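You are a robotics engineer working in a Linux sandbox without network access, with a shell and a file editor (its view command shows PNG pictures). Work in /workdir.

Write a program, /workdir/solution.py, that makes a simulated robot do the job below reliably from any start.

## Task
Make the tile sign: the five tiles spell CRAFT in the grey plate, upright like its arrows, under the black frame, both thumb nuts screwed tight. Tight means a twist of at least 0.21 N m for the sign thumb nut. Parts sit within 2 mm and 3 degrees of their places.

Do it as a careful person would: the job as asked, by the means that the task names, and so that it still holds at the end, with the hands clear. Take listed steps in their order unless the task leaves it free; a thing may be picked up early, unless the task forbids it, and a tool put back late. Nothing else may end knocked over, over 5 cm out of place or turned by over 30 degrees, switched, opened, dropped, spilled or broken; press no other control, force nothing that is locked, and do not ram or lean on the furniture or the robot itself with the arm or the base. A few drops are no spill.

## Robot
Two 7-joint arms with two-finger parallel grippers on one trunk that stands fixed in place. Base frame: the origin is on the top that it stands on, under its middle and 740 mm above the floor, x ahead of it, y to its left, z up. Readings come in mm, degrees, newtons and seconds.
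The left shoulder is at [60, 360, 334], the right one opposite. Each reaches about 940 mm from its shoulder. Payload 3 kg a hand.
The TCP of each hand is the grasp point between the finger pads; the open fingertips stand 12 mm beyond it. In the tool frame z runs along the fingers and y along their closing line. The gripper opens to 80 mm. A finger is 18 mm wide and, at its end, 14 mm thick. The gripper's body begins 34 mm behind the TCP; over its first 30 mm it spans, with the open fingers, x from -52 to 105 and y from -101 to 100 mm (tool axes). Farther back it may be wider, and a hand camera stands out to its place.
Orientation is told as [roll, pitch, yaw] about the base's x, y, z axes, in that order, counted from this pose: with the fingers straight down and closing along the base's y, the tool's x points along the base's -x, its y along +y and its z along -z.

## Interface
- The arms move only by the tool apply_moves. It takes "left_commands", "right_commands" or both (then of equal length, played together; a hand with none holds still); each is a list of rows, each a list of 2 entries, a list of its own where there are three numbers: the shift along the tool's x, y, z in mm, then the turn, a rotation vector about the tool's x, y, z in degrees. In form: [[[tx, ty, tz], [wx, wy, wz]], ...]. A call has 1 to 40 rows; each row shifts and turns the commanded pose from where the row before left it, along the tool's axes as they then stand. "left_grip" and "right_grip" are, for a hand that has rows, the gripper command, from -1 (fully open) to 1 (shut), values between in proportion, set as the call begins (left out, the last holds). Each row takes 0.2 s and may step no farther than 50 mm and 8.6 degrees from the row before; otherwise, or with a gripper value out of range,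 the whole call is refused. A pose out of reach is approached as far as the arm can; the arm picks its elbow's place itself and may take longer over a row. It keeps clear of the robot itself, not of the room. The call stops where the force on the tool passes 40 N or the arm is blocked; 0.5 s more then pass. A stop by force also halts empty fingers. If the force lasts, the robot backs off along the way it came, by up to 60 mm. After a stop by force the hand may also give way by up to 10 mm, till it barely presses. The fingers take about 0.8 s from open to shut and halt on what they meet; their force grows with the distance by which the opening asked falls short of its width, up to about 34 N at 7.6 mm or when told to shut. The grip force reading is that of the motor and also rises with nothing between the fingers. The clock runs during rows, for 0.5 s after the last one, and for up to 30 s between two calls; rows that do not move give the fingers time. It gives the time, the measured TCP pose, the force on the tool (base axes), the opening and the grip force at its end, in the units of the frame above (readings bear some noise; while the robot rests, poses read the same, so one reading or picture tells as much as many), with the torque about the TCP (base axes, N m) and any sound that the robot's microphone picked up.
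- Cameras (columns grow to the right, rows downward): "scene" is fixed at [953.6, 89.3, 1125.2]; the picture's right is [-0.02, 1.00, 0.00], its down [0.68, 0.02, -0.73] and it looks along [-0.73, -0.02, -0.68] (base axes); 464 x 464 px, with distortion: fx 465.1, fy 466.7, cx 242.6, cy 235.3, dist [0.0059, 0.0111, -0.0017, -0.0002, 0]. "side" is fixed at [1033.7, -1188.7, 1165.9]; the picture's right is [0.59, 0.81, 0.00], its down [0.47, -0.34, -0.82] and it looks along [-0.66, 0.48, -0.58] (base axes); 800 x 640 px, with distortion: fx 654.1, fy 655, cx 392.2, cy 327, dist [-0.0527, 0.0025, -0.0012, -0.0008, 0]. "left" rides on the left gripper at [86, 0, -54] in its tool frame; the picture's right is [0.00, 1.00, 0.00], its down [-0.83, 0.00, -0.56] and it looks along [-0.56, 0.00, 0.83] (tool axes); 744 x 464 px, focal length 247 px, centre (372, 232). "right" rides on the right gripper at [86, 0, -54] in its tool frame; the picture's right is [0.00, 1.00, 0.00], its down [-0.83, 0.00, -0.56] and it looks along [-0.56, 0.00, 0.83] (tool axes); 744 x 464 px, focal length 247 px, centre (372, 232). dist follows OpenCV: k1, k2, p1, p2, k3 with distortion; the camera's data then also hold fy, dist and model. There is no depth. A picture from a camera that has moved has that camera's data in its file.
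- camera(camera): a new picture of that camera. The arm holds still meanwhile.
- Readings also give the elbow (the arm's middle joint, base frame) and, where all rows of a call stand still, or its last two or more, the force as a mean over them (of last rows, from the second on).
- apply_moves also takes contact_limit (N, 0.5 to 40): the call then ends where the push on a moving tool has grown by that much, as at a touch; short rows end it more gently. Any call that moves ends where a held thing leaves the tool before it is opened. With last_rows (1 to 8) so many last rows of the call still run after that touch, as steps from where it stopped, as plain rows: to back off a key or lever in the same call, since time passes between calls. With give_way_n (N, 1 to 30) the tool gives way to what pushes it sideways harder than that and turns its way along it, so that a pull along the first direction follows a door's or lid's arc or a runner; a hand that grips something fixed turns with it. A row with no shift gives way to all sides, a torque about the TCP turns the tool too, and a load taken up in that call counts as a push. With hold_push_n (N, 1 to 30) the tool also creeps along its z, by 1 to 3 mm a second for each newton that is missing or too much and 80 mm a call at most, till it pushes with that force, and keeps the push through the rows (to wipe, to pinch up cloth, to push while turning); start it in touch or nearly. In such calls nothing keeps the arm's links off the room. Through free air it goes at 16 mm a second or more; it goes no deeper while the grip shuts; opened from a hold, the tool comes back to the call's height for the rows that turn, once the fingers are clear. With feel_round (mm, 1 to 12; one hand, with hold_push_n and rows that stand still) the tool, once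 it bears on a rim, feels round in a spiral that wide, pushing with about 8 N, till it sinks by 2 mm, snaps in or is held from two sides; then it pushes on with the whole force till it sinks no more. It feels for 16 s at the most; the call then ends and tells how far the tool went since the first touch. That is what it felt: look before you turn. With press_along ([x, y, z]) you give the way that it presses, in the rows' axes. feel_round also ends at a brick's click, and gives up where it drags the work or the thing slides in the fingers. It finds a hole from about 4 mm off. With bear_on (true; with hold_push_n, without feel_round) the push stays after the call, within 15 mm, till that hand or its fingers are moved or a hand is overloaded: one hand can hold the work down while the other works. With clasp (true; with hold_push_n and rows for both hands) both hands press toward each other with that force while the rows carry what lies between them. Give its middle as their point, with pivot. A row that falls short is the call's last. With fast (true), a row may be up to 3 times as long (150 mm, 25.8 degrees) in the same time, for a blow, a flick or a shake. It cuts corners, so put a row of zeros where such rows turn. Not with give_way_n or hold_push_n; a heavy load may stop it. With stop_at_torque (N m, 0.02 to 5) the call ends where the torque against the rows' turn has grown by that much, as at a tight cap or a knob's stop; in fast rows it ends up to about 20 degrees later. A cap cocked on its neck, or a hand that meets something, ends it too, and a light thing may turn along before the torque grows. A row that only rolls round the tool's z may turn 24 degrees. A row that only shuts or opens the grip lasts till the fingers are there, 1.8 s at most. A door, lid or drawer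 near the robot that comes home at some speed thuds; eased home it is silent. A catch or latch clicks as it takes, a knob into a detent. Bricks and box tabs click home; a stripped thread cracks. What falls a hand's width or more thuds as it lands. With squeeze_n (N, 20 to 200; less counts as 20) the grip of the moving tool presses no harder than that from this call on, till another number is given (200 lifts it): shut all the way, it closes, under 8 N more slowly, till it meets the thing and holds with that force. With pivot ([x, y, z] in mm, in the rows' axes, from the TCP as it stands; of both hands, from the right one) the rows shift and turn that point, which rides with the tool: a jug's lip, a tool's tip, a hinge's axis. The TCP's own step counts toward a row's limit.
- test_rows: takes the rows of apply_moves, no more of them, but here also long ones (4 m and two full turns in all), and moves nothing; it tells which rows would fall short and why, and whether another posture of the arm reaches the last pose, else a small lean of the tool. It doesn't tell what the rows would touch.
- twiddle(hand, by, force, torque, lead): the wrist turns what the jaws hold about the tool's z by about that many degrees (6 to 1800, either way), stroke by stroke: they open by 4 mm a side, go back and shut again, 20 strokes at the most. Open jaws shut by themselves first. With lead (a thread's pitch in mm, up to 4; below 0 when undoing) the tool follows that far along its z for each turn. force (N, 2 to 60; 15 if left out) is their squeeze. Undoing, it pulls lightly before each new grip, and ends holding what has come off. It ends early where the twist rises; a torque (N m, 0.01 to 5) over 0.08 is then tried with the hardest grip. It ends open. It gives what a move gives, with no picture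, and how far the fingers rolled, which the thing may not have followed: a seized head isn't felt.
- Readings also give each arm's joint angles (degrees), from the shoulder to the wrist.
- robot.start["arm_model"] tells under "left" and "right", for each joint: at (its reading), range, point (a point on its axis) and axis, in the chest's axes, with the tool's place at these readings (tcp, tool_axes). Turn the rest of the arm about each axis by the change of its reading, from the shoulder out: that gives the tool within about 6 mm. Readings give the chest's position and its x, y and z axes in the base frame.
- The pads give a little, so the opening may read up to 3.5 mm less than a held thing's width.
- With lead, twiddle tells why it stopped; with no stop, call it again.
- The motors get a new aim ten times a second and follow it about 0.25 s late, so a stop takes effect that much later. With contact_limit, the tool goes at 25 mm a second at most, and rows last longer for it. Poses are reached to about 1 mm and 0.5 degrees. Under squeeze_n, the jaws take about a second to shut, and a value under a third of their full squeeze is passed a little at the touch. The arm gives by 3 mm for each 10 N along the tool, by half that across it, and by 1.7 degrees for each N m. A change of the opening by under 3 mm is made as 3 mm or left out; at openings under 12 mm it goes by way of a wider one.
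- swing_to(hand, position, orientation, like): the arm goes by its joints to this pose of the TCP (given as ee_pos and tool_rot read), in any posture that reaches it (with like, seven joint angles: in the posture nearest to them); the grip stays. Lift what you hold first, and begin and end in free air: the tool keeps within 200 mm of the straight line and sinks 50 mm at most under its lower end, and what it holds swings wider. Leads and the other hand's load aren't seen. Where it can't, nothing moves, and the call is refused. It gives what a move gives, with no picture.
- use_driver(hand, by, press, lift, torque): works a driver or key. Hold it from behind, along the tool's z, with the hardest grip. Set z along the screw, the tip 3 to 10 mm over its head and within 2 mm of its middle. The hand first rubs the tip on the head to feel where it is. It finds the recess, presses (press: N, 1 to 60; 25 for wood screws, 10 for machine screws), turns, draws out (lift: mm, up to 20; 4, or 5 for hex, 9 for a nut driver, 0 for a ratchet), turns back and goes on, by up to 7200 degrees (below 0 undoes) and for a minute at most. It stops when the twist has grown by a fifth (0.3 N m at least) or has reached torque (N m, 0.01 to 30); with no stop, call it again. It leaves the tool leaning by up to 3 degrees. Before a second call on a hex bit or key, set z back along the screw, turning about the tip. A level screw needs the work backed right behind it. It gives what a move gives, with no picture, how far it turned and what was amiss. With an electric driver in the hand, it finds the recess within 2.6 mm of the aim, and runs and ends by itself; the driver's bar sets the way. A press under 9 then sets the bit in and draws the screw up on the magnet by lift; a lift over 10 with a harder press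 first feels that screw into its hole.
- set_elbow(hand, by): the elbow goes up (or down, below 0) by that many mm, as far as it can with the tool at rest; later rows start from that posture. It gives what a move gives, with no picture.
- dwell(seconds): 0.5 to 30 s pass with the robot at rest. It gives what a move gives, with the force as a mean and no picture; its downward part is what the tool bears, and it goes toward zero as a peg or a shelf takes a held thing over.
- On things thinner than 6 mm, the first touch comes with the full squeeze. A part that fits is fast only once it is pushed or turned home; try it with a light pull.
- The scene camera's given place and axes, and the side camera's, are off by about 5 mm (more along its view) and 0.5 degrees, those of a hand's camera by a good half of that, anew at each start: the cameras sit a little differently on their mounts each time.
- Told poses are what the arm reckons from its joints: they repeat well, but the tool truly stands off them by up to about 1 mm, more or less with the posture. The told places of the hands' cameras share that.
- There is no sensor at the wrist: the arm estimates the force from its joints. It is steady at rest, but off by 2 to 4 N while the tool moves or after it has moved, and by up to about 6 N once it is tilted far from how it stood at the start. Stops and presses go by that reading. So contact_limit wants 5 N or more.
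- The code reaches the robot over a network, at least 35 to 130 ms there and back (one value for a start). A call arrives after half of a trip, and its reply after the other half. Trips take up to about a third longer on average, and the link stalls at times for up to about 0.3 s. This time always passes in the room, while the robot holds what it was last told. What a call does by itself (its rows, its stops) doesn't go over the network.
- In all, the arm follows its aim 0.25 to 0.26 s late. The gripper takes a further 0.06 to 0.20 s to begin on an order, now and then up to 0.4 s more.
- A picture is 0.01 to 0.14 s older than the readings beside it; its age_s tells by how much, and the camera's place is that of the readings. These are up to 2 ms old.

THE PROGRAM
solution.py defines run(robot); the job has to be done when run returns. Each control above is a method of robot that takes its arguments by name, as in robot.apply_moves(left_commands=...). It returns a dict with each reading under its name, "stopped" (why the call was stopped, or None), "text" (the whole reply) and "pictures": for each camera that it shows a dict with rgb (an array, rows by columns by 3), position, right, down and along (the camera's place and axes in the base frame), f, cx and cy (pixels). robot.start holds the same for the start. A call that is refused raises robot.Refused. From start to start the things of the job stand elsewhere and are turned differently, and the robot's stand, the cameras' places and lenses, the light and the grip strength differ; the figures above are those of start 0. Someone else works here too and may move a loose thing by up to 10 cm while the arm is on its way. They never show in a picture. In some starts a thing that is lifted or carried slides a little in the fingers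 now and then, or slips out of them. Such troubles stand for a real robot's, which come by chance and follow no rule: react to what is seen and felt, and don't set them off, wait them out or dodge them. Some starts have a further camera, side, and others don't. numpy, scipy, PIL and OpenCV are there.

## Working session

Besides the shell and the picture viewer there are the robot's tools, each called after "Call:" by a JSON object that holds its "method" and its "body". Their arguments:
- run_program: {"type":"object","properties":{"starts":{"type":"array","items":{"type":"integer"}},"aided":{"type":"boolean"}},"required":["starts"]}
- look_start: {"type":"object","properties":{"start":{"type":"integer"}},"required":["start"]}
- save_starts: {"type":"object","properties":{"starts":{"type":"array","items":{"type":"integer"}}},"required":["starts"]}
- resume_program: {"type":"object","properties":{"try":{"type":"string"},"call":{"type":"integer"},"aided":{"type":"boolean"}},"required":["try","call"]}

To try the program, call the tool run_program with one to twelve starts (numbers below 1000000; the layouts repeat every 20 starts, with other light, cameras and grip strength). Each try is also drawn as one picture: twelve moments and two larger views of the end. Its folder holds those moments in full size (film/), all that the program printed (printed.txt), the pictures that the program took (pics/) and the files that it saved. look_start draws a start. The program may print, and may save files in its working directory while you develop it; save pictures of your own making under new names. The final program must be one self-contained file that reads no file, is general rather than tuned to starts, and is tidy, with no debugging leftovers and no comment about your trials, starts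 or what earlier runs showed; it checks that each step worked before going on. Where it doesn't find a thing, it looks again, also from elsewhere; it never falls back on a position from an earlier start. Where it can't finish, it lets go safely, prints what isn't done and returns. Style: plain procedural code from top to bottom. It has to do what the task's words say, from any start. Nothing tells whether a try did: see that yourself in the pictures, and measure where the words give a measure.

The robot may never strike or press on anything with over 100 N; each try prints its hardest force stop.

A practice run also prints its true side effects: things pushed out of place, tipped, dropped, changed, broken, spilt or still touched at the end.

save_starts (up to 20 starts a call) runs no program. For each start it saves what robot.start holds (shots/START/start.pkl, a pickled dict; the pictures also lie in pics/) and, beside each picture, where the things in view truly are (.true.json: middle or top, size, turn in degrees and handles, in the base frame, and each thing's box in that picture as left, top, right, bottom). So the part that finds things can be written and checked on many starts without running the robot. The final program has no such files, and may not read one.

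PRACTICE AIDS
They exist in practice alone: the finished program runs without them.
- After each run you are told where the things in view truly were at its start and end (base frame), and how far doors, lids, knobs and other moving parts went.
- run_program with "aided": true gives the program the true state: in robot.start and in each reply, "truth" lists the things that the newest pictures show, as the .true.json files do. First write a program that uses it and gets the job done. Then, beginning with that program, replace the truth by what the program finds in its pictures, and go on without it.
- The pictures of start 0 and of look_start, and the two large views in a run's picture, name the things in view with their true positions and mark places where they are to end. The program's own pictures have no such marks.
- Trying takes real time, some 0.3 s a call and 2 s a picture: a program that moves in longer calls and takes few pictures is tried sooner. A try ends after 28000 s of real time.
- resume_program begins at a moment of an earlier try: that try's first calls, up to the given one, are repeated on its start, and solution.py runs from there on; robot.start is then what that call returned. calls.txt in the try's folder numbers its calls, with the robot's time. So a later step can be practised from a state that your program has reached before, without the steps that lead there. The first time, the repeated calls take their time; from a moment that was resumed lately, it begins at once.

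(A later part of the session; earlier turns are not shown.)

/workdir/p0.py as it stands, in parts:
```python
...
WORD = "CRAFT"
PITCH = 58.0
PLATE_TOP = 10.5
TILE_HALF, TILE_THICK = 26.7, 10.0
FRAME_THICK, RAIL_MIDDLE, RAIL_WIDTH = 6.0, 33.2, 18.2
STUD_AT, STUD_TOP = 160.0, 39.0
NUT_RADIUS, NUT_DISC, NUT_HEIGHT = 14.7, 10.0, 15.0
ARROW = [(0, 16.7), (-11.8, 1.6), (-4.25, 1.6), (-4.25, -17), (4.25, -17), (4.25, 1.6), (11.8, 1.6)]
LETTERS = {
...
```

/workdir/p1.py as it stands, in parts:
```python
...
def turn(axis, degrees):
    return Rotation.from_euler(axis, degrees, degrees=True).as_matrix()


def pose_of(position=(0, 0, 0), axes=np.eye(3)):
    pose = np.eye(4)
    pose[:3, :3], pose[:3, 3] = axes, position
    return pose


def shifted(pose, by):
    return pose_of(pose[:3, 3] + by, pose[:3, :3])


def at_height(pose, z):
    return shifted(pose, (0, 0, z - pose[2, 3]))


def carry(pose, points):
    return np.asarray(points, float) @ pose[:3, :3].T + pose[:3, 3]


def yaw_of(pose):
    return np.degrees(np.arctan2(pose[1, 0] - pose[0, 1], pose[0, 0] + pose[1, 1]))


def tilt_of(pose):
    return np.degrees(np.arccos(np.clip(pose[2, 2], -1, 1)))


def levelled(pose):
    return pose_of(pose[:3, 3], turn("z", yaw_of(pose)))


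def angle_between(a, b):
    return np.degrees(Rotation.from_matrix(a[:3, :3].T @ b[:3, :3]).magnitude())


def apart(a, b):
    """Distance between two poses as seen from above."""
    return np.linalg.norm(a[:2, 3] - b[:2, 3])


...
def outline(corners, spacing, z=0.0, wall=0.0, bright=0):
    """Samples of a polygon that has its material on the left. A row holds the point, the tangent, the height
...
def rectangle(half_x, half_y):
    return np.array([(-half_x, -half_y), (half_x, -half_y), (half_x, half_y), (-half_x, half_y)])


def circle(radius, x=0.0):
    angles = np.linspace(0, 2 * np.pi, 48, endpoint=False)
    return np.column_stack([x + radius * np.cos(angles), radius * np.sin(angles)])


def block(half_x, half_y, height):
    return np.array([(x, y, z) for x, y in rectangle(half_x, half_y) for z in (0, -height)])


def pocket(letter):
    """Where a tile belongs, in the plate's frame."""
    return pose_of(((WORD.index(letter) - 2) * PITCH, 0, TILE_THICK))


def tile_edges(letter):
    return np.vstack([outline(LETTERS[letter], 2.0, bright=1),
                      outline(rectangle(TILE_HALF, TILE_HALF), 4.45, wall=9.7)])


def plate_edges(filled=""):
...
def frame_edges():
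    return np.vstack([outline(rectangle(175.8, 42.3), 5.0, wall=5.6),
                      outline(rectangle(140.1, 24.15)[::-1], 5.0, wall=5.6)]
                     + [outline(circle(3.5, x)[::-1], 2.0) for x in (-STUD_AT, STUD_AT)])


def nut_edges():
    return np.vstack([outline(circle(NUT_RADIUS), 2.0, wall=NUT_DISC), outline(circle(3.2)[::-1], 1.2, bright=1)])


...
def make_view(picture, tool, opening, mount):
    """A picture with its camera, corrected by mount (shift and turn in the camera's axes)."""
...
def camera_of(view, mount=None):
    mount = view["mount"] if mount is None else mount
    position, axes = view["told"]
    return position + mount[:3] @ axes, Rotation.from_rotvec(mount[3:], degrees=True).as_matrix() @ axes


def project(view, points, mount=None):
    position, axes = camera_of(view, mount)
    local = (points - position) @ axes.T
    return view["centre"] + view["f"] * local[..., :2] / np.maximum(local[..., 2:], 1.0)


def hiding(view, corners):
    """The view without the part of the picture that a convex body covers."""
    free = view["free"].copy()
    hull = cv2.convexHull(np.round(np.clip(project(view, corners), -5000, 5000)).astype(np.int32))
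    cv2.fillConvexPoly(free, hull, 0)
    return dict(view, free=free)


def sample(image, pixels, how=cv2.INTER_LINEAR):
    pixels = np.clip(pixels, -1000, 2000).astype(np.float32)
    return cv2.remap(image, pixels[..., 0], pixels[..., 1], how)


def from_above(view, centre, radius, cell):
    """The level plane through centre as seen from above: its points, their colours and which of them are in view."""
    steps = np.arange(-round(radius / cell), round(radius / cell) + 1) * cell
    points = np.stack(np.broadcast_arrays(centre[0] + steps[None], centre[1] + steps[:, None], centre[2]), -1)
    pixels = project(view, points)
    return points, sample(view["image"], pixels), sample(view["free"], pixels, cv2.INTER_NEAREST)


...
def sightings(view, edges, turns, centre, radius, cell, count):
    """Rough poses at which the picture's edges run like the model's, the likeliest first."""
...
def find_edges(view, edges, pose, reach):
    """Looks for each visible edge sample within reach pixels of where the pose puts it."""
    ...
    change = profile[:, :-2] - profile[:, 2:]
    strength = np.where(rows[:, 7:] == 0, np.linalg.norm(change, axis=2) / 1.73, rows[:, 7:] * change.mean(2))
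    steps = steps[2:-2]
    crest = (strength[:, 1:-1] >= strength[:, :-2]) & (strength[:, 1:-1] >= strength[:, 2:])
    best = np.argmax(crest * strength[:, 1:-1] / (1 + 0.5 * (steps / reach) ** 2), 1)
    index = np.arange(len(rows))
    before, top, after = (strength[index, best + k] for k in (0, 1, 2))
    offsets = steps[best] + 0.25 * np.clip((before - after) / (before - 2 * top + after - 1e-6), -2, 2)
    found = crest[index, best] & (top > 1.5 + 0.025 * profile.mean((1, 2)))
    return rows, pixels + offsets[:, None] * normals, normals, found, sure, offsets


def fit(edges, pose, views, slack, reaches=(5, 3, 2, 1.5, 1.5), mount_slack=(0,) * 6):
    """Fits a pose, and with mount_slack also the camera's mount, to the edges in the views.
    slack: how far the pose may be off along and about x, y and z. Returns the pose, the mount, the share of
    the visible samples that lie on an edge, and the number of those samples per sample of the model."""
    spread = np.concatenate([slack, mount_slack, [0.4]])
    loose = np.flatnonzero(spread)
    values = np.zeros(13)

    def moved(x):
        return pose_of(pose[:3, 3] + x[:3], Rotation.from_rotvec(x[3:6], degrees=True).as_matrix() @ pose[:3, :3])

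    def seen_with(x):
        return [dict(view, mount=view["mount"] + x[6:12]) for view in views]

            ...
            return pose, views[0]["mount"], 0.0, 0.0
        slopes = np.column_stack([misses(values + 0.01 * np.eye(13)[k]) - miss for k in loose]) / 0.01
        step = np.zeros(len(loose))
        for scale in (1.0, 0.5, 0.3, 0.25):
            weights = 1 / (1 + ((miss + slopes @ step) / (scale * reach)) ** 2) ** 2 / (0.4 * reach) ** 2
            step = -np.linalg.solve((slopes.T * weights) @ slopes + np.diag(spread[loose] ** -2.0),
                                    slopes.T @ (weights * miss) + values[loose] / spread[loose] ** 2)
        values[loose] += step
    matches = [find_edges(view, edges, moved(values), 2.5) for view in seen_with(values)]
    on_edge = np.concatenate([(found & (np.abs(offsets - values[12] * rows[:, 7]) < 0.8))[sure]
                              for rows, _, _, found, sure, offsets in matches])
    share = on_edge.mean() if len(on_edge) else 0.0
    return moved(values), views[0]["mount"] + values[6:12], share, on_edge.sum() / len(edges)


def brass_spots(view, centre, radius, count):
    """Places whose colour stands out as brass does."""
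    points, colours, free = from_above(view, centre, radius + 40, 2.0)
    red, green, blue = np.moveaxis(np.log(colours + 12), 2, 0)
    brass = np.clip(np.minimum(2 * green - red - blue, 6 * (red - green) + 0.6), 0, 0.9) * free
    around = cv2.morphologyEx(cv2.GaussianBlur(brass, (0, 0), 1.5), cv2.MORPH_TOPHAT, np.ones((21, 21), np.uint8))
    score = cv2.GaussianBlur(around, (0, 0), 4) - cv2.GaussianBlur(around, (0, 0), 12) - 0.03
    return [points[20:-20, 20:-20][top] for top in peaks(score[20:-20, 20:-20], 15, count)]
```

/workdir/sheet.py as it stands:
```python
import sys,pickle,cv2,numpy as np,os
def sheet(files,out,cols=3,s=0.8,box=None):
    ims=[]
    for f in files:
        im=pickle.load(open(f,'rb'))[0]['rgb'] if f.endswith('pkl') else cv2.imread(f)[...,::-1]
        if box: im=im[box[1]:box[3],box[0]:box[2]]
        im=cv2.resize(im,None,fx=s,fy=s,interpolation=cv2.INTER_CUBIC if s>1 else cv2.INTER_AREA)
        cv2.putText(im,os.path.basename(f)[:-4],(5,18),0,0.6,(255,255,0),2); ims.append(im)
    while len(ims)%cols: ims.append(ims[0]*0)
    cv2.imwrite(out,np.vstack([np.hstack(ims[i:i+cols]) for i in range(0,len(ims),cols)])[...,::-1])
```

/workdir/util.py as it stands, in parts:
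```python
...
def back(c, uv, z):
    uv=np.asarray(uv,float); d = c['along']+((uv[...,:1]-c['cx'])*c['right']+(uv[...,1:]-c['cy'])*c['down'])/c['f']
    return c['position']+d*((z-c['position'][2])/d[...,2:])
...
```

Call:
{"method": "run_program", "body": {"starts": [8], "aided": true}}

```text
start 8: the program ran to its end; ended at 46 s after 48 calls; force stops 0; side effects: none; picture: runs/007_start8/film.png
truly, at the start (base frame, mm): sign plate middle [251.0, -74.0, 19.0], turned -96.0 degrees; purple letter tile middle [392.0, 194.0, 20.0], turned -81.0 degrees; green letter tile middle [378.0, 283.0, 20.0], turned 9.0 degrees; yellow letter tile middle [303.0, 180.0, 20.0], turned -81.0 degrees; red letter tile middle [365.0, -341.0, 20.0], turned 179.0 degrees; blue letter tile middle [363.0, -431.0, 20.0], turned -91.0 degrees; sign frame middle [408.0, -77.0, 23.0], turned -83.0 degrees; sign thumb nut middle [281.0, 295.0, 16.0], turned 49.0 degrees; sign thumb nut middle [291.0, -377.0, 16.0], turned 41.0 degrees; frame rest board middle [408.0, -77.0, 10.0], turned -83.0 degrees; right tile board middle [319.0, -385.0, 8.0], turned -91.0 degrees; left tile board middle [340.0, 231.0, 8.0], turned -81.0 degrees; first print browser page middle [363.0, -792.0, 553.0], turned to -44.0 degrees (shut -55.0, open 55.0)
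truly, at the end (base frame, mm): sign plate middle [251.0, -74.0, 19.0], turned -96.0 degrees; purple letter tile middle [392.0, 194.0, 20.0], turned -81.0 degrees; green letter tile middle [251.0, -74.0, 16.0], turned -96.0 degrees; yellow letter tile middle [303.0, 180.0, 20.0], turned -81.0 degrees; red letter tile middle [365.0, -341.0, 20.0], turned 179.0 degrees; blue letter tile middle [363.0, -431.0, 20.0], turned -91.0 degrees; sign frame middle [408.0, -77.0, 23.0], turned -83.0 degrees; sign thumb nut middle [281.0, 295.0, 16.0], turned 49.0 degrees; sign thumb nut middle [291.0, -377.0, 16.0], turned 41.0 degrees; frame rest board middle [408.0, -77.0, 10.0], turned -83.0 degrees; right tile board middle [319.0, -385.0, 8.0], turned -91.0 degrees; left tile board middle [340.0, 231.0, 8.0], turned -81.0 degrees; first print browser page middle [363.0, -792.0, 553.0], turned to -44.0 degrees (shut -55.0, open 55.0); second print browser page middle [346.0, -857.0, 553.0], turned to -36.0 degrees (shut -55.0, open 55.0)
truly, parts that move: first print browser page turns from -55 (shut) to 55 (open) degrees: -44 at the start, -44 to -44 on the way, -44 at the end; second print browser page turns from -55 (shut) to 55 (open) degrees: -36 at the start, -36 to -36 on the way, -36 at the end
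[519.5, 99.4, 22.0] [0.1, 0.2, -0.2] F [0.5, -1.2, 0.4] M [0.06, 0.21, -0.02] w 63.9 0.1 None 25.5
touch [520.5, 100.1, 12.6] [0.0, 0.1, -0.2] F [0.8, -0.9, 0.9] M [0.04, 0.15, 0.12] w 63.9 0.2 stopped in row 3 (left hand): the force on the tool changed by as much as was asked; the commanded pose now lies on the row's line, as far along as the tool got 26.9
go left [520, 100, 110] [0, 0, 0] -> [518.9, 99.9, 109.5] [-0.1, -0.1, 0.4] None [40.3, 18.4, -10.2, 132.0, 6.6, 29.8, 25.3] [] 28.1
go left [378, 283, 110] [0, 0, 9] -> [379.3, 283.0, 110.5] [0.1, -0.2, 8.7] None [30.1, -7.2, -18.8, 169.0, -8.1, 17.8, 27.9] [] 30.6
go left [378, 283, 60] [0, 0, 9] -> [378.2, 282.3, 60.8] [-0.1, 0.1, 9.1] None [30.9, 6.2, -13.6, 167.4, 13.2, 6.9, 13.4] [] 31.5
go left [378, 283, 29] [0, 0, 9] -> [377.3, 283.8, 28.7] [0.0, 0.0, 9.2] None [21.6, 14.6, -1.1, 164.8, 27.0, 0.6, 2.8] [] 34.1
shut [376.9, 283.8, 28.7] [0.0, 0.0, 9.2] F [-0.1, -1.2, -1.0] M [-0.01, 0.14, 0.18] w 53.4 30.7 None 35.8
go left [378, 283, 110] [0, 0, 9] -> [378.0, 283.1, 110.0] [0.0, 0.1, 8.9] None [40.0, -7.7, -30.0, 168.9, -12.3, 18.2, 30.8] [] 36.9
go left [251.7, -74.5, 110] [0, 0, -95.7] -> [250.8, -74.3, 109.4] [0.0, 0.2, -96.0] None [68.1, 11.8, -1.7, 142.3, 0.5, 26.0, -30.0] [] 40.6
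go left [251.7, -74.5, 50] [0, 0, -95.7] -> [251.9, -75.3, 49.7] [-0.1, -0.1, -95.3] None [67.0, 21.5, -0.6, 140.8, 1.3, 17.6, -30.1] [] 41.6
go left [251.7, -74.5, 35] [0, 0, -95.7] -> [252.5, -74.1, 34.8] [0.4, -0.1, -95.8] None [67.3, 23.9, -1.0, 140.6, 0.5, 15.2, -29.9] [] 42.3
go left [251.7, -74.5, 20] [0, 0, -95.7] -> [252.1, -73.8, 27.3] [-0.1, -0.1, -95.8] stopped in row 6 (left hand): the force on the tool changed by as much as was asked; the commanded pose now lies on the row's line, as far along as the tool got [66.4, 25.2, -0.2, 140.1, 0.9, 14.7, -30.5] [] 44.1
 [252.1, -73.8, 27.3] [-0.1, -0.1, -95.8] F [0.4, -1.1, 0.6] M [0.1, 0.09, 0.07] w 53.4 31.2 stopped in row 6 (left hand): the force on the tool changed by as much as was asked; the commanded pose now lies on the row's line, as far along as the tool got 44.1
open [252.1, -73.9, 27.3] [-0.1, -0.1, -95.8] F [0.4, -1.3, 1.2] M [0.1, 0.09, 0.06] w 64.4 0.1 None 45.2
go left [251.7, -74.5, 70] [0, 0, -95.7] -> [251.7, -75.1, 71.0] [-0.1, -0.1, -95.8] None [66.2, 18.0, 0.0, 141.6, 0.4, 20.3, -30.0] [] 45.9
[{'name': 'green letter tile', 'centre': [251.0, -74.0, 16.0], 'size': [54.0, 54.0, 10.0], 'yaw': -96.0, 'tilt': 0, 'foot_top_z': [11.0, 21.0]}]
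```

```bash
cd /workdir; grep -v 'elbow\|^right\|^chest' runs/007_start8/printed.txt | cut -c1-250; python3 -c "
from sheet import *
import glob
sheet(sorted(glob.glob('runs/007_start8/pics/*left.png'))[1:],'v/a.png',3,1.0,(120,60,620,440))"
```

```text
swing right [430, -420, 540] [0, 0, 0] [  0 -20   0 110   0  90   0] -> [429.4, -419.6, 540.2] [0.0, 0.0, 0.0] [-10.2, -31.3, 0.8, 118.6, 0.4, 92.6, -9.5] None 1.5
go left [520, 100, 110] [0, 0, 0] -> [519.6, 99.6, 110.0] [-0.1, 0.0, 0.1] None [40.3, 18.5, -10.2, 131.8, 6.5, 30.1, 24.9] [] 3.0
zero [519.4, 99.6, 110.2] [0.0, 0.0, 0.1] F [2.0, -0.8, 0.9] M [-0.07, 0.32, 0.16] w 80.0 0.2 None 3.8
zero [519.4, 99.6, 110.2] [0.0, 0.0, 0.1] F [1.9, -0.7, 0.7] M [-0.07, 0.31, 0.15] w 80.0 0.0 None 4.5
x.3 [519.4, 99.6, 110.2] [0.0, 0.0, 0.1] F [2.0, -0.8, 0.7] M [-0.07, 0.32, 0.16] w 80.0 0.1 None 5.3
x.3 [519.4, 99.6, 110.2] [0.0, 0.0, 0.1] F [2.0, -0.7, 0.9] M [-0.08, 0.3, 0.16] w 80.0 0.0 None 6.0
x.3 [519.4, 99.6, 110.2] [0.0, 0.0, 0.1] F [1.9, -0.8, 0.8] M [-0.08, 0.3, 0.15] w 80.0 0.0 None 6.8
x.3 [519.4, 99.6, 110.2] [0.0, 0.0, 0.1] F [2.0, -0.7, 0.8] M [-0.07, 0.32, 0.16] w 80.0 0.0 None 7.5
y1 [518.7, 100.9, 110.3] [0.0, 0.0, 0.1] F [1.6, -2.2, 0.2] M [0.21, 0.18, 0.09] w 80.0 0.1 None 8.3
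y1 [518.9, 101.9, 110.2] [0.0, 0.0, 0.1] F [1.4, -1.3, 0.3] M [0.21, 0.08, 0.13] w 80.0 0.1 None 9.1
y1 [519.0, 102.8, 110.1] [0.0, 0.0, 0.1] F [1.1, -0.4, 0.1] M [0.05, 0.07, 0.05] w 80.0 0.1 None 9.8
rz.2 [519.0, 102.8, 110.1] [0.0, 0.0, 0.1] F [1.2, -0.3, 0.2] M [0.04, 0.07, 0.05] w 80.0 0.1 None 10.6
rz.2 [519.0, 102.8, 110.0] [0.0, 0.0, -0.4] F [1.2, -0.1, 0.0] M [0.04, -0.02, 0.08] w 80.0 0.1 None 11.3
rz.2 [519.0, 102.7, 110.1] [0.0, 0.0, -0.4] F [1.3, -0.1, 0.1] M [0.06, -0.01, 0.07] w 80.0 0.2 None 12.1
rz.2 [519.0, 102.8, 110.0] [0.0, 0.0, -0.9] F [1.4, -0.5, -0.5] M [0.13, 0.11, 0.1] w 80.0 0.2 None 12.8
y-80 [517.8, 22.2, 110.1] [0.2, 0.0, -0.9] F [0.9, -1.2, 0.3] M [0.0, 0.16, 0.04] w 80.0 0.1 None 13.8
y-80 [516.6, -57.6, 110.4] [0.1, 0.0, -0.9] F [2.8, -1.3, -0.8] M [0.03, 0.43, 0.03] w 80.0 0.2 None 14.7
zero [516.6, -57.5, 110.5] [0.0, 0.0, -0.9] F [0.9, -0.4, 0.2] M [0.03, 0.2, 0.02] w 80.0 0.1 None 15.5
y80+zeros [517.8, 22.5, 109.8] [0.0, 0.0, -0.9] F [0.8, -0.8, 0.1] M [-0.05, 0.01, 0.1] w 80.0 0.1 None 16.8
y80+zeros [519.2, 102.9, 110.6] [0.0, 0.0, -0.9] F [1.6, -1.0, -0.2] M [0.08, 0.24, 0.11] w 80.0 0.1 None 18.2
g0 [519.2, 102.8, 110.5] [0.0, 0.0, -0.9] F [1.6, -1.1, -0.1] M [0.07, 0.25, 0.1] w 40.0 0.1 None 19.3
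g-.6 [519.2, 102.8, 110.5] [0.0, 0.0, -0.9] F [1.7, -1.1, -0.2] M [0.08, 0.24, 0.11] w 63.9 0.1 None 20.3
go left [520, 100, 25] [0, 0, 0] -> [519.9, 99.9, 25.1] [0.1, 0.2, -0.1] None [38.0, 30.8, -7.2, 129.2, 10.6, 20.8, 21.8] [] 21.3
 [519.9, 99.9, 25.1] [0.1, 0.2, -0.1] F [1.6, -0.2, 1.9] M [-0.12, 0.2, 0.17] w 63.9 0.0 None 21.3
touch [520.1, 99.7, 12.4] [0.0, 0.1, -0.2] F [0.7, -0.9, -0.2] M [0.02, 0.09, 0.12] w 63.9 0.1 stopped in row 9 (left hand): the force on the tool changed by as much as was asked; the commanded pose now lies on the row's line, as far along as the too
clock: 23.6
left_ee_pos: [520.1, 99.7, 12.4]
left_tool_rot: [0.0, 0.1, -0.2]
left_ft_force: [0.7, -0.9, -0.2]
left_moment: [0.02, 0.09, 0.12]
left_gripper_width: 63.9
left_gripper_force: 0.1
left_joint angles: [37.5, 32.7, -6.6, 128.6, 10.9, 19.4, 21.5]
left joints allow a turn about the tool's z of: [280.0, -130.0]
stopped in row 9 (left hand): the force on the tool changed by as much as was asked; the commanded pose now lies on the row's line, as far along as the tool got
zero [520.0, 99.6, 12.5] [0.0, 0.1, -0.1] F [1.0, -0.9, -0.8] M [0.05, 0.09, 0.14] w 63.9 0.1 None 24.8
up10 [519.5, 99.4, 22.0] [0.1, 0.2, -0.2] F [0.5, -1.2, 0.4] M [0.06, 0.21, -0.02] w 63.9 0.1 None 25.5
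touch [520.5, 100.1, 12.6] [0.0, 0.1, -0.2] F [0.8, -0.9, 0.9] M [0.04, 0.15, 0.12] w 63.9 0.2 stopped in row 3 (left hand): the force on the tool changed by as much as was asked; the commanded pose now lies on the row's line, as far along as the too
go left [520, 100, 110] [0, 0, 0] -> [518.9, 99.9, 109.5] [-0.1, -0.1, 0.4] None [40.3, 18.4, -10.2, 132.0, 6.6, 29.8, 25.3] [] 28.1
go left [378, 283, 110] [0, 0, 9] -> [379.3, 283.0, 110.5] [0.1, -0.2, 8.7] None [30.1, -7.2, -18.8, 169.0, -8.1, 17.8, 27.9] [] 30.6
go left [378, 283, 60] [0, 0, 9] -> [378.2, 282.3, 60.8] [-0.1, 0.1, 9.1] None [30.9, 6.2, -13.6, 167.4, 13.2, 6.9, 13.4] [] 31.5
go left [378, 283, 29] [0, 0, 9] -> [377.3, 283.8, 28.7] [0.0, 0.0, 9.2] None [21.6, 14.6, -1.1, 164.8, 27.0, 0.6, 2.8] [] 34.1
shut [376.9, 283.8, 28.7] [0.0, 0.0, 9.2] F [-0.1, -1.2, -1.0] M [-0.01, 0.14, 0.18] w 53.4 30.7 None 35.8
go left [378, 283, 110] [0, 0, 9] -> [378.0, 283.1, 110.0] [0.0, 0.1, 8.9] None [40.0, -7.7, -30.0, 168.9, -12.3, 18.2, 30.8] [] 36.9
go left [251.7, -74.5, 110] [0, 0, -95.7] -> [250.8, -74.3, 109.4] [0.0, 0.2, -96.0] None [68.1, 11.8, -1.7, 142.3, 0.5, 26.0, -30.0] [] 40.6
go left [251.7, -74.5, 50] [0, 0, -95.7] -> [251.9, -75.3, 49.7] [-0.1, -0.1, -95.3] None [67.0, 21.5, -0.6, 140.8, 1.3, 17.6, -30.1] [] 41.6
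go left [251.7, -74.5, 35] [0, 0, -95.7] -> [252.5, -74.1, 34.8] [0.4, -0.1, -95.8] None [67.3, 23.9, -1.0, 140.6, 0.5, 15.2, -29.9] [] 42.3
go left [251.7, -74.5, 20] [0, 0, -95.7] -> [252.1, -73.8, 27.3] [-0.1, -0.1, -95.8] stopped in row 6 (left hand): the force on the tool changed by as much as was asked; the commanded pose now lies on the row's line, as far along as the tool got [66.
 [252.1, -73.8, 27.3] [-0.1, -0.1, -95.8] F [0.4, -1.1, 0.6] M [0.1, 0.09, 0.07] w 53.4 31.2 stopped in row 6 (left hand): the force on the tool changed by as much as was asked; the commanded pose now lies on the row's line, as far along as the tool 
open [252.1, -73.9, 27.3] [-0.1, -0.1, -95.8] F [0.4, -1.3, 1.2] M [0.1, 0.09, 0.06] w 64.4 0.1 None 45.2
go left [251.7, -74.5, 70] [0, 0, -95.7] -> [251.7, -75.1, 71.0] [-0.1, -0.1, -95.8] None [66.2, 18.0, 0.0, 141.6, 0.4, 20.3, -30.0] [] 45.9
[{'name': 'green letter tile', 'centre': [251.0, -74.0, 16.0], 'size': [54.0, 54.0, 10.0], 'yaw': -96.0, 'tilt': 0, 'foot_top_z': [11.0, 21.0]}]
```

View /workdir/v/a.png

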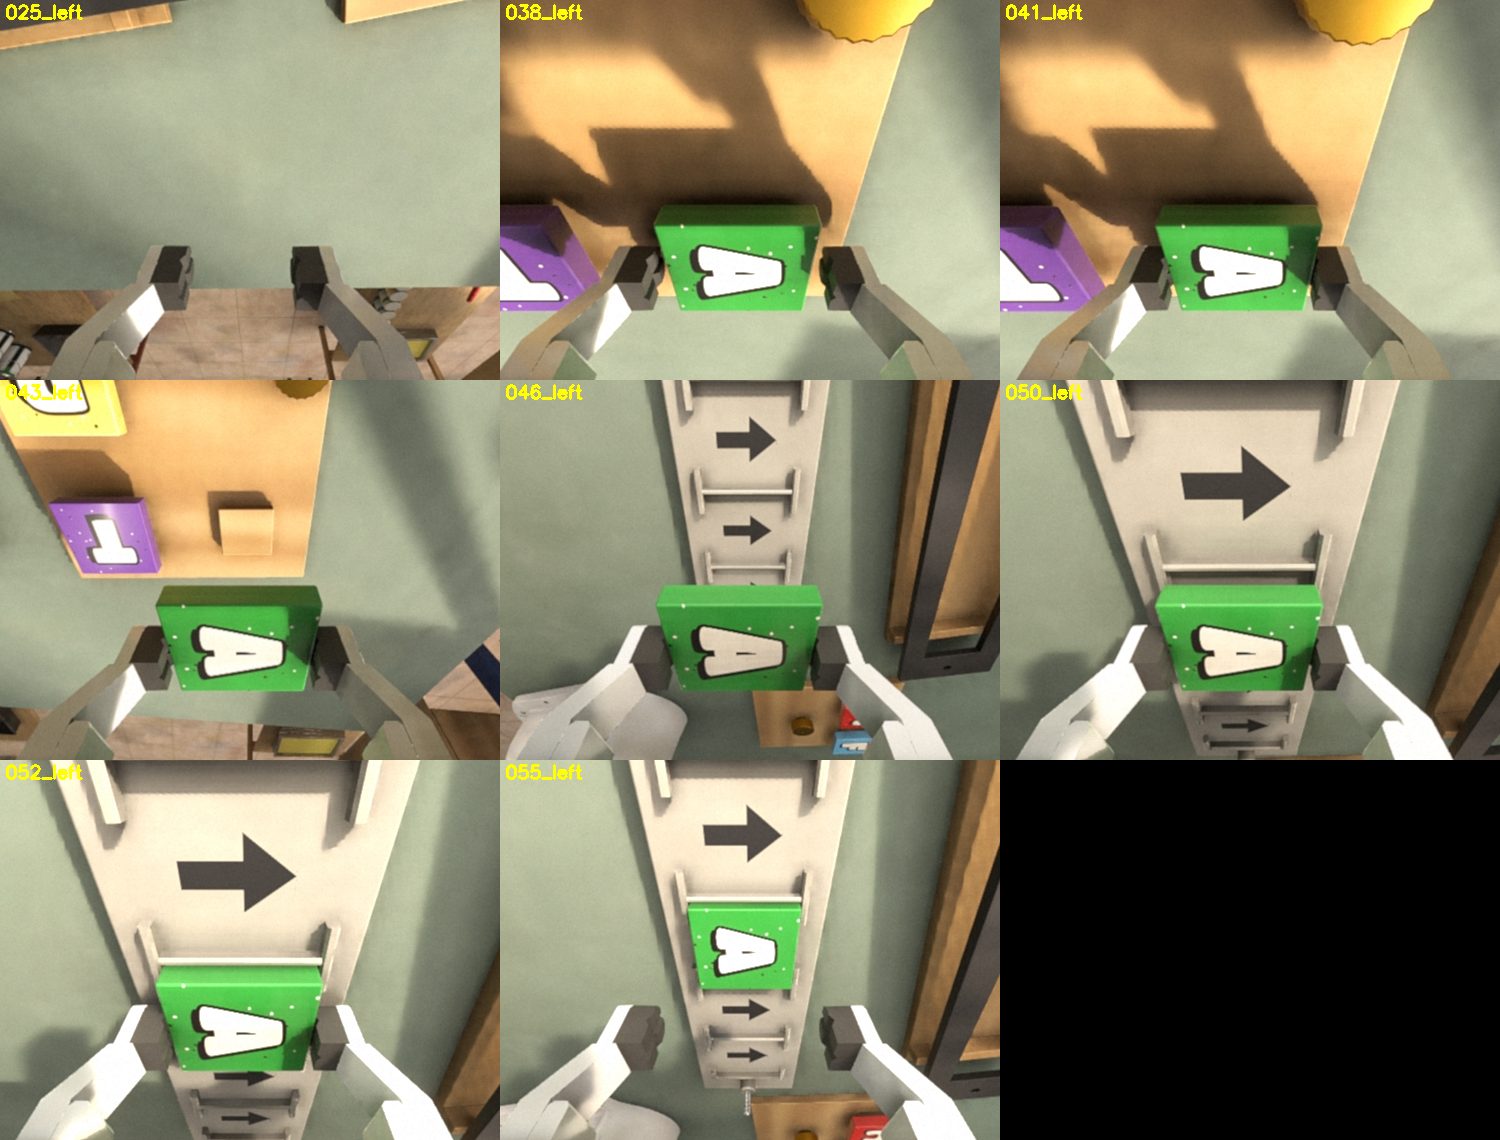

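```bash
cd /workdir; sed -i 's/^PLATE_TOP = 10.5/PLATE_TOP = 11.0/' p0.py
python3 - <<'EOF'
s=open('p1.py').read()
old=s[s.index("    matches = [find_edges(view, edges, moved(values), 2.5)"):s.index("def brass_spots")]
new='''    on_edge, lengthwise = [], []
    for view in seen_with(values):
        rows, _, _, found, sure, offsets = find_edges(view, edges, moved(values), 3)
        on_edge.append((found & (np.abs(offsets - values[12] * rows[:, 7]) < 0.8))[sure])
        lengthwise.append((np.abs(rows[:, 3]) > 0.707)[sure])
    on_edge, lengthwise = np.concatenate(on_edge), np.concatenate(lengthwise)
    groups = [on_edge[lengthwise], on_edge[~lengthwise]]
    share = min([group.mean() for group in groups if len(group) > 5], default=0.0)
    return moved(values), views[0]["mount"] + values[6:12], share, min(group.sum() for group in groups)


'''
s=s.replace(old,new).replace("""slack: how far the pose may be off along and about x, y and z. Returns the pose, the mount, the share of
    the visible samples that lie on an edge, and the number of those samples per sample of the model.""","""slack: how far the pose may be off along and about x, y and z. Returns the pose, the mount, and the share and
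    the number of the visible samples that lie on an edge, both for the worse of the model's two directions.""")
s=s.replace("found = crest[index, best] & (top > 1.5 + 0.025 * profile.mean((1, 2)))","found = crest[index, best] & (top > 2.0 + 0.03 * profile.mean((1, 2)))")
open('p1.py','w').write(s)
s=open('p0.py').read()
s=s.replace('''ARROW = [''','''NUTS = ("first nut", "second nut")
HUES = {"C": 0, "R": 52, "A": 125, "F": 203, "T": 273}
ARROW = [''')
open('p0.py','w').write(s)
EOF
cat > p2.py <<'EOF'


# ---------------------------------------------------------------- the arms

HANDS = ("left", "right")
SIDE = {"left": 1, "right": -1}
SHOULDER = {"left": np.array([60.0, 360.0, 334.0]), "right": np.array([60.0, -360.0, 334.0])}
JOINT_LOW = np.array([-164.0, -99.0, -164.0, 6.0, -164.0, -33.0, -209.0])
JOINT_HIGH = np.array([164.0, 99.0, 164.0, 174.0, 164.0, 179.0, 119.0])
UPPER_ARM, FOREARM, WRIST = np.array([82.5, 0, 316.0]), np.array([-82.5, 0, 384.0]), np.array([-88.0, 0, 207.0])
DOWN = np.diag([-1.0, 1.0, -1.0])
STILL = [[0.0, 0.0, 0.0], [0.0, 0.0, 0.0]]
FINGERTIP = 12.0
CARRY_HEIGHT, SWING_HEIGHT = 66.0, 135.0


def pointing_down(position, yaw):
    return pose_of(position, turn("z", yaw) @ DOWN)


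def heading(tool):
    """The yaw of a tool that points down."""
    return np.degrees(np.arctan2(-tool[0, 1], tool[1, 1]))


def from_shoulder(hand, pose):
    return np.linalg.norm(pose[:2, 3] - SHOULDER[hand][:2])


def easiest_posture(hand, tool):
    """Solves the arm for each angle of its last joint. Returns how awkward the best posture is, and its angles."""
    mirror = np.array([-1, 1, -1, 1, -1, 1, -1]) if hand == "left" else np.ones(7)
    last = np.arange(JOINT_LOW[6] + 8, JOINT_HIGH[6] - 8, 1.5) * mirror[6]
    wrist = tool[:3, :3] @ turn("z", -last)
    span = (tool[:3, 3] - SHOULDER[hand]) @ wrist - WRIST
    upper, fore = np.linalg.norm(UPPER_ARM), np.linalg.norm(FOREARM)
    bend = ((span ** 2).sum(1) - upper ** 2 - fore ** 2) / (2 * upper * fore)
    fourth = np.degrees(np.arccos(np.clip(bend, -1, 1)) + np.arccos(UPPER_ARM @ FOREARM / upper / fore))
    reach = turn("y", -fourth) @ UPPER_ARM + FOREARM
    slant = reach[:, 2] / np.hypot(span[:, 0], span[:, 2])
    best = (np.inf, None)
    for branch in (1, -1):
        sixth = np.degrees(np.arctan2(-span[:, 0], span[:, 2]) + branch * np.arccos(np.clip(slant, -1, 1)))
        across = np.einsum("nij,nj->ni", turn("y", sixth), span)
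        fifth = np.degrees(np.arctan2(0, reach[:, 0]) - np.arctan2(across[:, 1], across[:, 0]))
        arm = wrist @ turn("y", -sixth) @ turn("z", -fifth) @ turn("y", -fourth)
        for flip in (1, -1):
            joints = np.column_stack([np.degrees(np.arctan2(flip * arm[:, 1, 2], flip * arm[:, 0, 2])),
                                      np.degrees(flip * np.arccos(np.clip(arm[:, 2, 2], -1, 1))),
                                      np.degrees(np.arctan2(flip * arm[:, 2, 1], -flip * arm[:, 2, 0])),
                                      fourth, (fifth + 180) % 360 - 180, (sixth + 180) % 360 - 180, last]) * mirror
            margin = np.minimum(joints - JOINT_LOW, JOINT_HIGH - joints)
            cost = ((3 / np.maximum(margin - (0, 0, 0, 0, 0, 0, 6), 0.1)).sum(1) + np.abs(joints[:, 4]) / 60
                    + (np.abs(joints[:, 0]) + np.abs(joints[:, 2])) / 120 + (326 - (arm @ UPPER_ARM)[:, 2]) / 200
                    + np.maximum(62 - fourth, 0) / 6)
            cost[(np.abs(bend) > 1) | (np.abs(slant) > 1) | (margin.min(1) < 1.5) | (fourth < 46)] = np.inf
            if cost.min() < best[0]:
                best = (cost.min(), joints[np.argmin(cost)])
    return best


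def effort(hand, tool):
    """How awkward it is to work at this pose; infinite where the arm cannot."""
    rim = carry(tool, [(105, 0, -50), (-52, 0, -50)] + [(x, y, -50) for x, y in rectangle(26, 100)])
    room = min(np.linalg.norm(rim[:, :2] - SHOULDER[side][:2], axis=1).min() for side in HANDS)
    above = at_height(tool, max(tool[2, 3], CARRY_HEIGHT))
    return max(easiest_posture(hand, tool)[0], easiest_posture(hand, above)[0]) + np.clip(112 - room, 0, 30)


def act(job, control, **arguments):
    reply = getattr(job["robot"], control)(**arguments)
    if "left_ee_pos" in reply:
        job["now"] = reply
    return reply


def tool_pose(job, hand):
    return pose_of(job["now"][hand + "_ee_pos"], turn("xyz", job["now"][hand + "_tool_rot"]) @ DOWN)


def opening(job, hand):
    return job["now"][hand + "_gripper_width"]


def rows_along(start, path, step=40.0, twist=8.0):
    rows = []
    for goal in path:
        shift = goal[:3, 3] - start[:3, 3]
        spin = Rotation.from_matrix(start[:3, :3].T @ goal[:3, :3]).as_rotvec(degrees=True)
        count = int(np.ceil(max(np.linalg.norm(shift) / step, np.linalg.norm(spin) / twist, 1e-6)))
        for k in range(count):
            axes = start[:3, :3] @ Rotation.from_rotvec(spin * k / count, degrees=True).as_matrix()
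            rows.append([(shift @ axes / count).tolist(), (spin / count).tolist()])
        start = goal
    return rows


def follow(job, hand, path, step=40.0, **options):
    """Moves the tool straight through these poses. Returns why it was stopped, or None."""
    start = job["aim"][hand]
    rows = rows_along(start, path, step)
    job["parked"].discard(hand)
    job["aim"][hand] = path[-1]
    for first in range(0, len(rows), 40):
        stopped = act(job, "apply_moves", **{hand + "_commands": rows[first:first + 40]}, **options)["stopped"]
        tool = tool_pose(job, hand)
        if stopped:
            upright = len(path) == 1 and apart(start, path[0]) < 3 and apart(tool, path[0]) < 3
            job["aim"][hand] = at_height(path[0], tool[2, 3]) if upright else tool
            return stopped
    if np.linalg.norm(tool[:3, 3] - path[-1][:3, 3]) > 6 or angle_between(tool, path[-1]) > 4:
        job["aim"][hand] = tool
        return "fell short"
    return None


def within_reach(job, hand, path):
    rows = rows_along(job["aim"][hand], path, 50.0, 20.0)
    return "fall short" not in act(job, "test_rows", **{hand + "_commands": rows[:40]})["text"]


def some_posture_reaches(job, hand, goal):
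    rows = rows_along(job["aim"][hand], [goal], 2000.0, 200.0)
    return "no clear posture" not in act(job, "test_rows", **{hand + "_commands": rows})["text"]


def set_fingers(job, hand, width, **options):
    grip = float(np.clip(1 - width / 40, -1, 1))
    act(job, "apply_moves", **{hand + "_commands": [STILL], hand + "_grip": grip}, **options)


def clear_above(hand, tool):
    """A pose from which the arm can swing: high enough, and not hard by its own foot."""
    outward = np.append(tool[:2, 3] - SHOULDER[hand][:2], 0)
    tool = shifted(tool, outward * max(245 / np.linalg.norm(outward) - 1, 0))
    return at_height(tool, max(tool[2, 3], SWING_HEIGHT))


def swing(job, hand, goal):
    """Rises, and goes by the joints to a pose in free air. Tells whether it arrived."""
    start = job["aim"][hand]
    if start[2, 3] < SWING_HEIGHT - 5:
        follow(job, hand, [at_height(start, max(start[2, 3], CARRY_HEIGHT)), clear_above(hand, start)])
        if tool_pose(job, hand)[2, 3] < SWING_HEIGHT - 35:
            return False
    joints = easiest_posture(hand, goal)[1]
    if joints is None:
        return False
    job["parked"].discard(hand)
    try:
        reply = act(job, "swing_to", hand=hand, position=goal[:3, 3].tolist(), like=joints.tolist(),
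                    orientation=Rotation.from_matrix(goal[:3, :3] @ DOWN).as_euler("xyz", degrees=True).tolist())
    except job["robot"].Refused:
        return False
    arrived = not reply["stopped"] and np.linalg.norm(tool_pose(job, hand)[:3, 3] - goal[:3, 3]) < 6
    job["aim"][hand] = goal if arrived else tool_pose(job, hand)
    return arrived


def park(job, hand):
    """Holds an arm high over its own side, where the other one can pass under it."""
    rest = pointing_down((430, 390 * SIDE[hand], 540), 0)
    if hand not in job["parked"]:
        halfway = pointing_down((480, 300 * SIDE[hand], 260), 0)
        if swing(job, hand, rest) or swing(job, hand, halfway) and swing(job, hand, rest):
            job["parked"].add(hand)


def other(hand):
    return HANDS[hand == "left"]


def low_path(job, hand, goal):
    """The straight way to the goal just over the work, turning the way that the last joint allows."""
    start = job["aim"][hand]
    bearing = [np.degrees(np.arctan2(*(pose[1::-1, 3] - SHOULDER[hand][1::-1]))) for pose in (start, goal)]
    spins = (heading(goal) - heading(start) + 180) % 360 - 180 + np.array([-360, 0, 360])
    last_joint = job["now"][hand + "_joint angles"][6] + SIDE[hand] * (spins - bearing[1] + bearing[0])
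    spin = spins[np.argmin(np.abs(last_joint - (JOINT_LOW[6] + JOINT_HIGH[6]) / 2))]
    first, last = (at_height(pose, max(pose[2, 3], CARRY_HEIGHT)) for pose in (start, goal))
    between = [pose_of(first[:3, 3] + part * (last[:3, 3] - first[:3, 3]), turn("z", part * spin) @ first[:3, :3])
               for part in (0, 1 / 3, 2 / 3)]
    return between + [last, goal]


def travel(job, hand, goal):
    """Brings the tool to a pose over the work. A load is carried low where the arm's posture allows."""
    start, load = job["aim"][hand], job["held"][hand]
    near = np.linalg.norm(goal[:3, 3] - start[:3, 3]) < 130 and angle_between(start, goal) < 35
    if near or load:
        path = low_path(job, hand, goal)
        folded = abs(job["now"][hand + "_joint angles"][4]) > 60
        roomy = min(from_shoulder(hand, pose) for pose in path) > 305
        if (folded or roomy or load == "frame") and within_reach(job, hand, path):
            return follow(job, hand, path, 30.0) is None
    if load == "frame" or not swing(job, hand, clear_above(hand, goal)):
        return False
    path = [at_height(goal, max(goal[2, 3], CARRY_HEIGHT)), goal]
    return goal[2, 3] >= SWING_HEIGHT and apart(job["aim"][hand], goal) < 1 or (
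        within_reach(job, hand, path) and follow(job, hand, path) is None)


def lower_onto(job, hand, goal, heights, force):
    """Lowers the tool to the goal by way of these heights over it. At each, what friction holds the arm aside by
    is taken out of the aim. Returns how far over the goal it ended, and why it was stopped."""
    for height in heights:
        wanted = shifted(goal, (0, 0, height))
        aside, spin = job["lag"][hand]
        stopped = follow(job, hand, [pose_of(wanted[:3, 3] + aside, turn("z", spin) @ wanted[:3, :3])], 3.0,
                         contact_limit=force)
        tool = tool_pose(job, hand)
        if stopped:
            break
        aside = np.clip(aside + 0.7 * (wanted[:3, 3] - tool[:3, 3]) * (1, 1, 0), -1.2, 1.2)
        spin = np.clip(spin + 0.5 * ((heading(wanted) - heading(tool) + 180) % 360 - 180), -0.5, 0.5)
        job["lag"][hand] = (aside, spin)
    return tool[2, 3] - goal[2, 3], stopped
EOF
cat > p3.py <<'EOF'


# ---------------------------------------------------------------- finding things

LOOKOUTS = [(460, 300, 300, 180), (460, 30, 300, 180), (400, 280, 300, 0), (400, 120, 280, 90), (420, 330, 280, -90),
            (400, 0, 300, 0), (380, 380, 200, 160)]
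TABLE_MIDDLE, TABLE_RADIUS, TABLE_CELL = np.array([400.0, 0.0, 0.0]), 500.0, 5.0


def solid(name):
    if name in NUTS:
        return np.array([(x, y, z) for x, y in circle(NUT_RADIUS + 0.5)[::4] for z in (0, -NUT_DISC - 2)])
    if name in ("plate", "frame"):
        return block(176, 42.5, PLATE_TOP if name == "plate" else FRAME_THICK)
    return block(TILE_HALF, TILE_HALF, TILE_THICK)


def edges_of(job, name):
    if name in NUTS:
        return nut_edges()
    if name == "plate":
        return plate_edges(job["done"])
    return frame_edges() if name == "frame" else tile_edges(name)


def look(job, hand):
    picture = act(job, "camera", camera=hand)["pictures"][hand]
    return make_view(picture, tool_pose(job, hand), opening(job, hand), job["mount"][hand])


def right_colour(name, pose, view):
    if name in NUTS:
        spots, hue, leeway, vivid = circle(9.0), 46, 20, 0.2
    elif name in HUES:
        spots, hue, leeway, vivid = outline(rectangle(22, 22), 4.0)[:, :2], HUES[name], 28, 0.15
    else:
        return True
    pixels = project(view, carry(pose, np.column_stack([spots, np.zeros(len(spots))])))[None]
    colours = sample(view["image"], pixels)[sample(view["free"], pixels, cv2.INTER_NEAREST) > 0]
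    if len(colours) < len(spots) / 2:
        return False
    hues, saturations, _ = cv2.cvtColor(colours[None] / 255, cv2.COLOR_RGB2HSV)[0].T
    return np.mean((np.abs((hues - hue + 180) % 360 - 180) < leeway) & (saturations > vivid)) > 0.45


def leaning(tilts, directions, yaws):
    return [turn("z", way) @ turn("y", tilt) @ turn("z", yaw - way)
            for tilt in tilts for way in np.arange(0, 360, 360 / directions) for yaw in yaws]


def guesses(job, name, view, centre, radius):
    """Batches of rough poses of a thing near centre, the cheap and likely ones first."""
    edges = edges_of(job, name)
    cell = float(np.clip(np.linalg.norm(camera_of(view)[0] - centre) / 170, 1.2, 2.0))
    if name in NUTS:
        for spot in brass_spots(view, centre, radius, 5):
            yield (sightings(view, edges, [np.eye(3)], spot, 16, cell * 0.6, 2)
                   + sightings(view, edges, leaning((25, 45, 65), 12, [0]), spot, 16, cell * 0.6, 3))
    elif name in HUES:
        yield sightings(view, edges, leaning([0], 1, range(0, 360, 10)), centre, radius, cell, 4)
        if radius < 200:
            yield sightings(view, edges, leaning((20, 40), 8, range(0, 360, 12)), centre, radius, cell, 4)
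    else:
        yield sightings(view, edges, leaning([0], 1, range(0, 360 if name == "plate" else 180, 2)), centre, radius, 3, 5)


def refine(job, name, pose, views, rough=True):
    """The pose that fits the views best near the given one, and how well it does; level unless it clearly leans."""
    edges = edges_of(job, name)
    if name == "plate":
        pose, _, share, count = fit(edges, pose, views, (6, 6, 4, 0.2, 0.2, 3), (7, 4, 2, 1.5, 1.5))
        return pose, share * (count >= 12)
    spin = 0.01 if name in NUTS else 6
    reaches = (4, 3, 2, 1.5, 1.5) if rough else (3, 2, 1.5)
    flat, _, flat_share, flat_count = fit(edges, levelled(pose), views, (6, 6, 6, 0, 0, spin), reaches)
    start = flat if tilt_of(pose) < 1 else pose
    tilted, _, share, count = fit(edges, start, views, (6, 6, 6, 8, 8, spin), reaches)
    if tilt_of(tilted) < (1.5 if name == "frame" else 4) or flat_share > share - 0.04 and tilt_of(tilted) < 14:
        tilted, share, count = flat, flat_share, flat_count
    return tilted, share * (count >= 14)


def spot(job, name, view, centre, radius, closest=False):
    """Where a thing is in this view, within radius of centre, or None."""
    found = []
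    for batch in guesses(job, name, view, np.array(centre, float), radius):
        for guess in batch:
            pose, share = refine(job, name, guess, [view])
            twin = job["where"].get(NUTS[name == NUTS[0]]) if name in NUTS else None
            if (share > 0.8 and -5 < pose[2, 3] < 62 and right_colour(name, pose, view)
                    and (twin is None or apart(twin, pose) > 22)):
                found.append((share, pose))
        if found and max(share for share, _ in found) > 0.9:
            break
    return max(found, key=lambda pair: pair[0])[1] if found else None


def note_bare_table(job, view):
    _, colours, free = from_above(view, TABLE_MIDDLE, TABLE_RADIUS, TABLE_CELL)
    greenness = np.log((colours[..., 1] + 12) / (colours[..., 0] + 12))
    bare = greenness > np.percentile(greenness[free > 0], 75) - 0.18
    job["bare"] += np.where(bare, 1, -2) * (free > 0)


def survey(job, names, hands=HANDS):
    """Looks over the table from one lookout after another until these things are found."""
    for name in names:
        job["where"].pop(name, None)
    for x, y, z, yaw in LOOKOUTS:
        for hand in hands:
            missing = [name for name in names if name not in job["where"]]
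            if not missing:
                return True
            if y < 300 or apart(job["aim"][other(hand)], pose_of((x, y * SIDE[hand], 0))) < 480:
                park(job, other(hand))
            if not swing(job, hand, pointing_down((x, y * SIDE[hand], z), yaw * SIDE[hand])):
                continue
            view = look(job, hand)
            note_bare_table(job, view)
            for name in missing:
                centre = (390, y * SIDE[hand], PLATE_TOP if name == "plate" else 22)
                pose = spot(job, name, view, centre, 300)
                if pose is not None:
                    job["where"][name] = pose
    return all(name in job["where"] for name in names)


def calibrate(job, hand):
    """Finds how the hand's camera sits on its mount, from views of the plate all round."""
    park(job, other(hand))
    plate, views, poses = job["where"]["plate"], [], []
    away = -SIDE[hand] * np.sign(plate[1, 0])
    for along, spin in ((0, 90), (70, -90), (0, 0), (70, 180)):
        position = carry(plate, (away * along, 0, 0))
        if swing(job, hand, pointing_down((*position[:2], SWING_HEIGHT), yaw_of(plate) + spin)):
            view = look(job, hand)
            pose = spot(job, "plate", view, plate[:3, 3], 40)
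            if pose is not None:
                views.append(view)
                poses.append(pose)
    if len(views) < 3:
        return False
    terms = np.vstack([np.hstack([np.eye(3)[:, :2], -view["told"][1].T]) for view in views])
    seen = np.concatenate([pose[:3, 3] - (0, 0, PLATE_TOP) for pose in poses])
    x, y, *shift = np.linalg.lstsq(terms, seen, rcond=None)[0]
    views = [dict(view, mount=view["mount"] + (*shift, 0, 0, 0)) for view in views]
    plate = pose_of((x, y, PLATE_TOP), levelled(poses[0])[:3, :3])
    plate, mount, share, _ = fit(edges_of(job, "plate"), plate, views, (3, 3, 0, 0, 0, 2),
                                 mount_slack=(3, 3, 3, 0.3, 0.3, 0.3))
    if share < 0.8:
        return False
    job["mount"][hand], job["where"]["plate"] = mount, plate
    return True
EOF
cat > p4.py <<'EOF'


# ---------------------------------------------------------------- picking up

def width_of(name):
    return 2 * NUT_RADIUS if name in NUTS else RAIL_WIDTH if name == "frame" else 2 * TILE_HALF


def grasps(name, pose):
    """The ways to hold a thing: the tool's pose in the thing's frame, and whether it can be fitted held so."""
    if name == "frame":
        return [(pointing_down((0, rail, FINGERTIP - 5.5), yaw), True)
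                for rail in (-RAIL_MIDDLE, RAIL_MIDDLE) for yaw in (0, 180)]
    if name in HUES:
        depth, yaws = 8.0, range(0, 360, 90)
    elif tilt_of(pose) < 12:
        depth, yaws = 7.5, np.arange(0, 360, 30) - yaw_of(pose)
    else:
        depth, yaws = 7.0, np.degrees(np.arctan2(pose[2, 1], pose[2, 0])) + np.array([0, 180])
    ways = []
    for yaw in yaws:
        grasp = pointing_down((0, 0, 0), yaw)
        tool = pose @ grasp
        lean = np.degrees(np.arctan2(tool[2, 0], -tool[2, 2]))
        for kept in {float(np.clip(lean, -most / 3, most)) for most in (30, 18)}:
            bent = grasp @ pose_of(axes=turn("y", lean - kept))
            bent = pose_of((0, 0, -depth), bent[:3, :3]) @ pose_of((0, 0, -FINGERTIP))
            ways.append((bent, abs(lean - kept) < 3 and (name in NUTS or yaw % 180 == 0)))
    return ways


def crowding(job, name, tool):
    """How many mm the open hand at this pose lacks to be clear of the other things."""
    inner = width_of(name) / 2
    points = carry(tool, [(x, side * y, FINGERTIP) for x in (-9, 0, 9) for side in (-1, 1)
                          for y in np.linspace(inner + 1, inner + 20, 4)]
                   + [(x, y, -34) for x in np.linspace(-52, 105, 6) for y in np.linspace(-100, 100, 9)])
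    lack = max(16 - points[24:, 2].min(), 0)
    for neighbour, pose in job["where"].items():
        if neighbour != name and neighbour not in job["held"].values():
            local, extent = carry(np.linalg.inv(pose), points), solid(neighbour).max(0)
            gap = (np.linalg.norm(local[:, :2], axis=1) - extent[0] if neighbour in NUTS
                   else (np.abs(local[:, :2]) - extent[:2]).max(1))
            lack = max(lack, np.minimum(3 - gap, 1 - local[:, 2]).max())
    return lack


def studs_free(job):
    return [end for end in (-1, 1) if end not in job["screwed"].values()]


def over_stud(job, hand, end):
    """The best tool pose for setting a nut on this stud, and its effort."""
    plate = job["where"]["plate"]
    position = carry(plate, (end * STUD_AT, 0, STUD_TOP + NUT_HEIGHT + 4 - PLATE_TOP))
    tools = [pointing_down(position, yaw_of(plate) + spin) for spin in (60, 120, -60, -120)]
    return min(((effort(hand, tool), tool) for tool in tools), key=lambda pair: pair[0])


def place_of(job, name, pose=None):
    """Where a tile or the frame belongs; the frame the way round that is nearer to pose."""
    plate = job["where"]["plate"]
    if name in HUES:
        return plate @ pocket(name)
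    return plate @ pose_of((0, 0, TILE_THICK + FRAME_THICK), turn("z", 180 * (pose[:3, 0] @ plate[:3, 0] < 0)))


def effort_to_fit(job, hand, name, pose, grasp):
    if name in NUTS:
        return min(over_stud(job, hand, end)[0] for end in studs_free(job))
    tool = place_of(job, name, pose) @ grasp
    cost = effort(hand, tool)
    if name == "frame" and np.isfinite(cost + effort(hand, pose @ grasp)):
        cost += 100 * (np.ptp([easiest_posture(hand, end)[1][6] for end in (tool, pose @ grasp)]) > 150)
    return cost


def choose_grasp(job, name):
    """The easiest hand and grasp that the robot can reach, and whether the thing can go straight to its place."""
    pose, options = job["where"][name], []
    for hand in HANDS:
        for grasp, fits in grasps(name, pose):
            tool = pose @ grasp
            onward = effort_to_fit(job, hand, name, pose, grasp) if fits else np.inf
            failures = sum(who == hand and angle_between(tool, old) < 20 and apart(tool, old) < 25
                           for who, old in job["failed"])
            cost = (effort(hand, tool) + min(onward, 14) + 4 * crowding(job, name, tool) + 8 * failures
                    + 0.3 * (hand in job["parked"]) + 0.2 * (180 - angle_between(grasp, pose_of()) + tilt_between(grasp)))
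            if np.isfinite(cost):
                options.append((cost, hand, grasp, onward < 14))
    for _, hand, grasp, direct in sorted(options, key=lambda option: option[0]):
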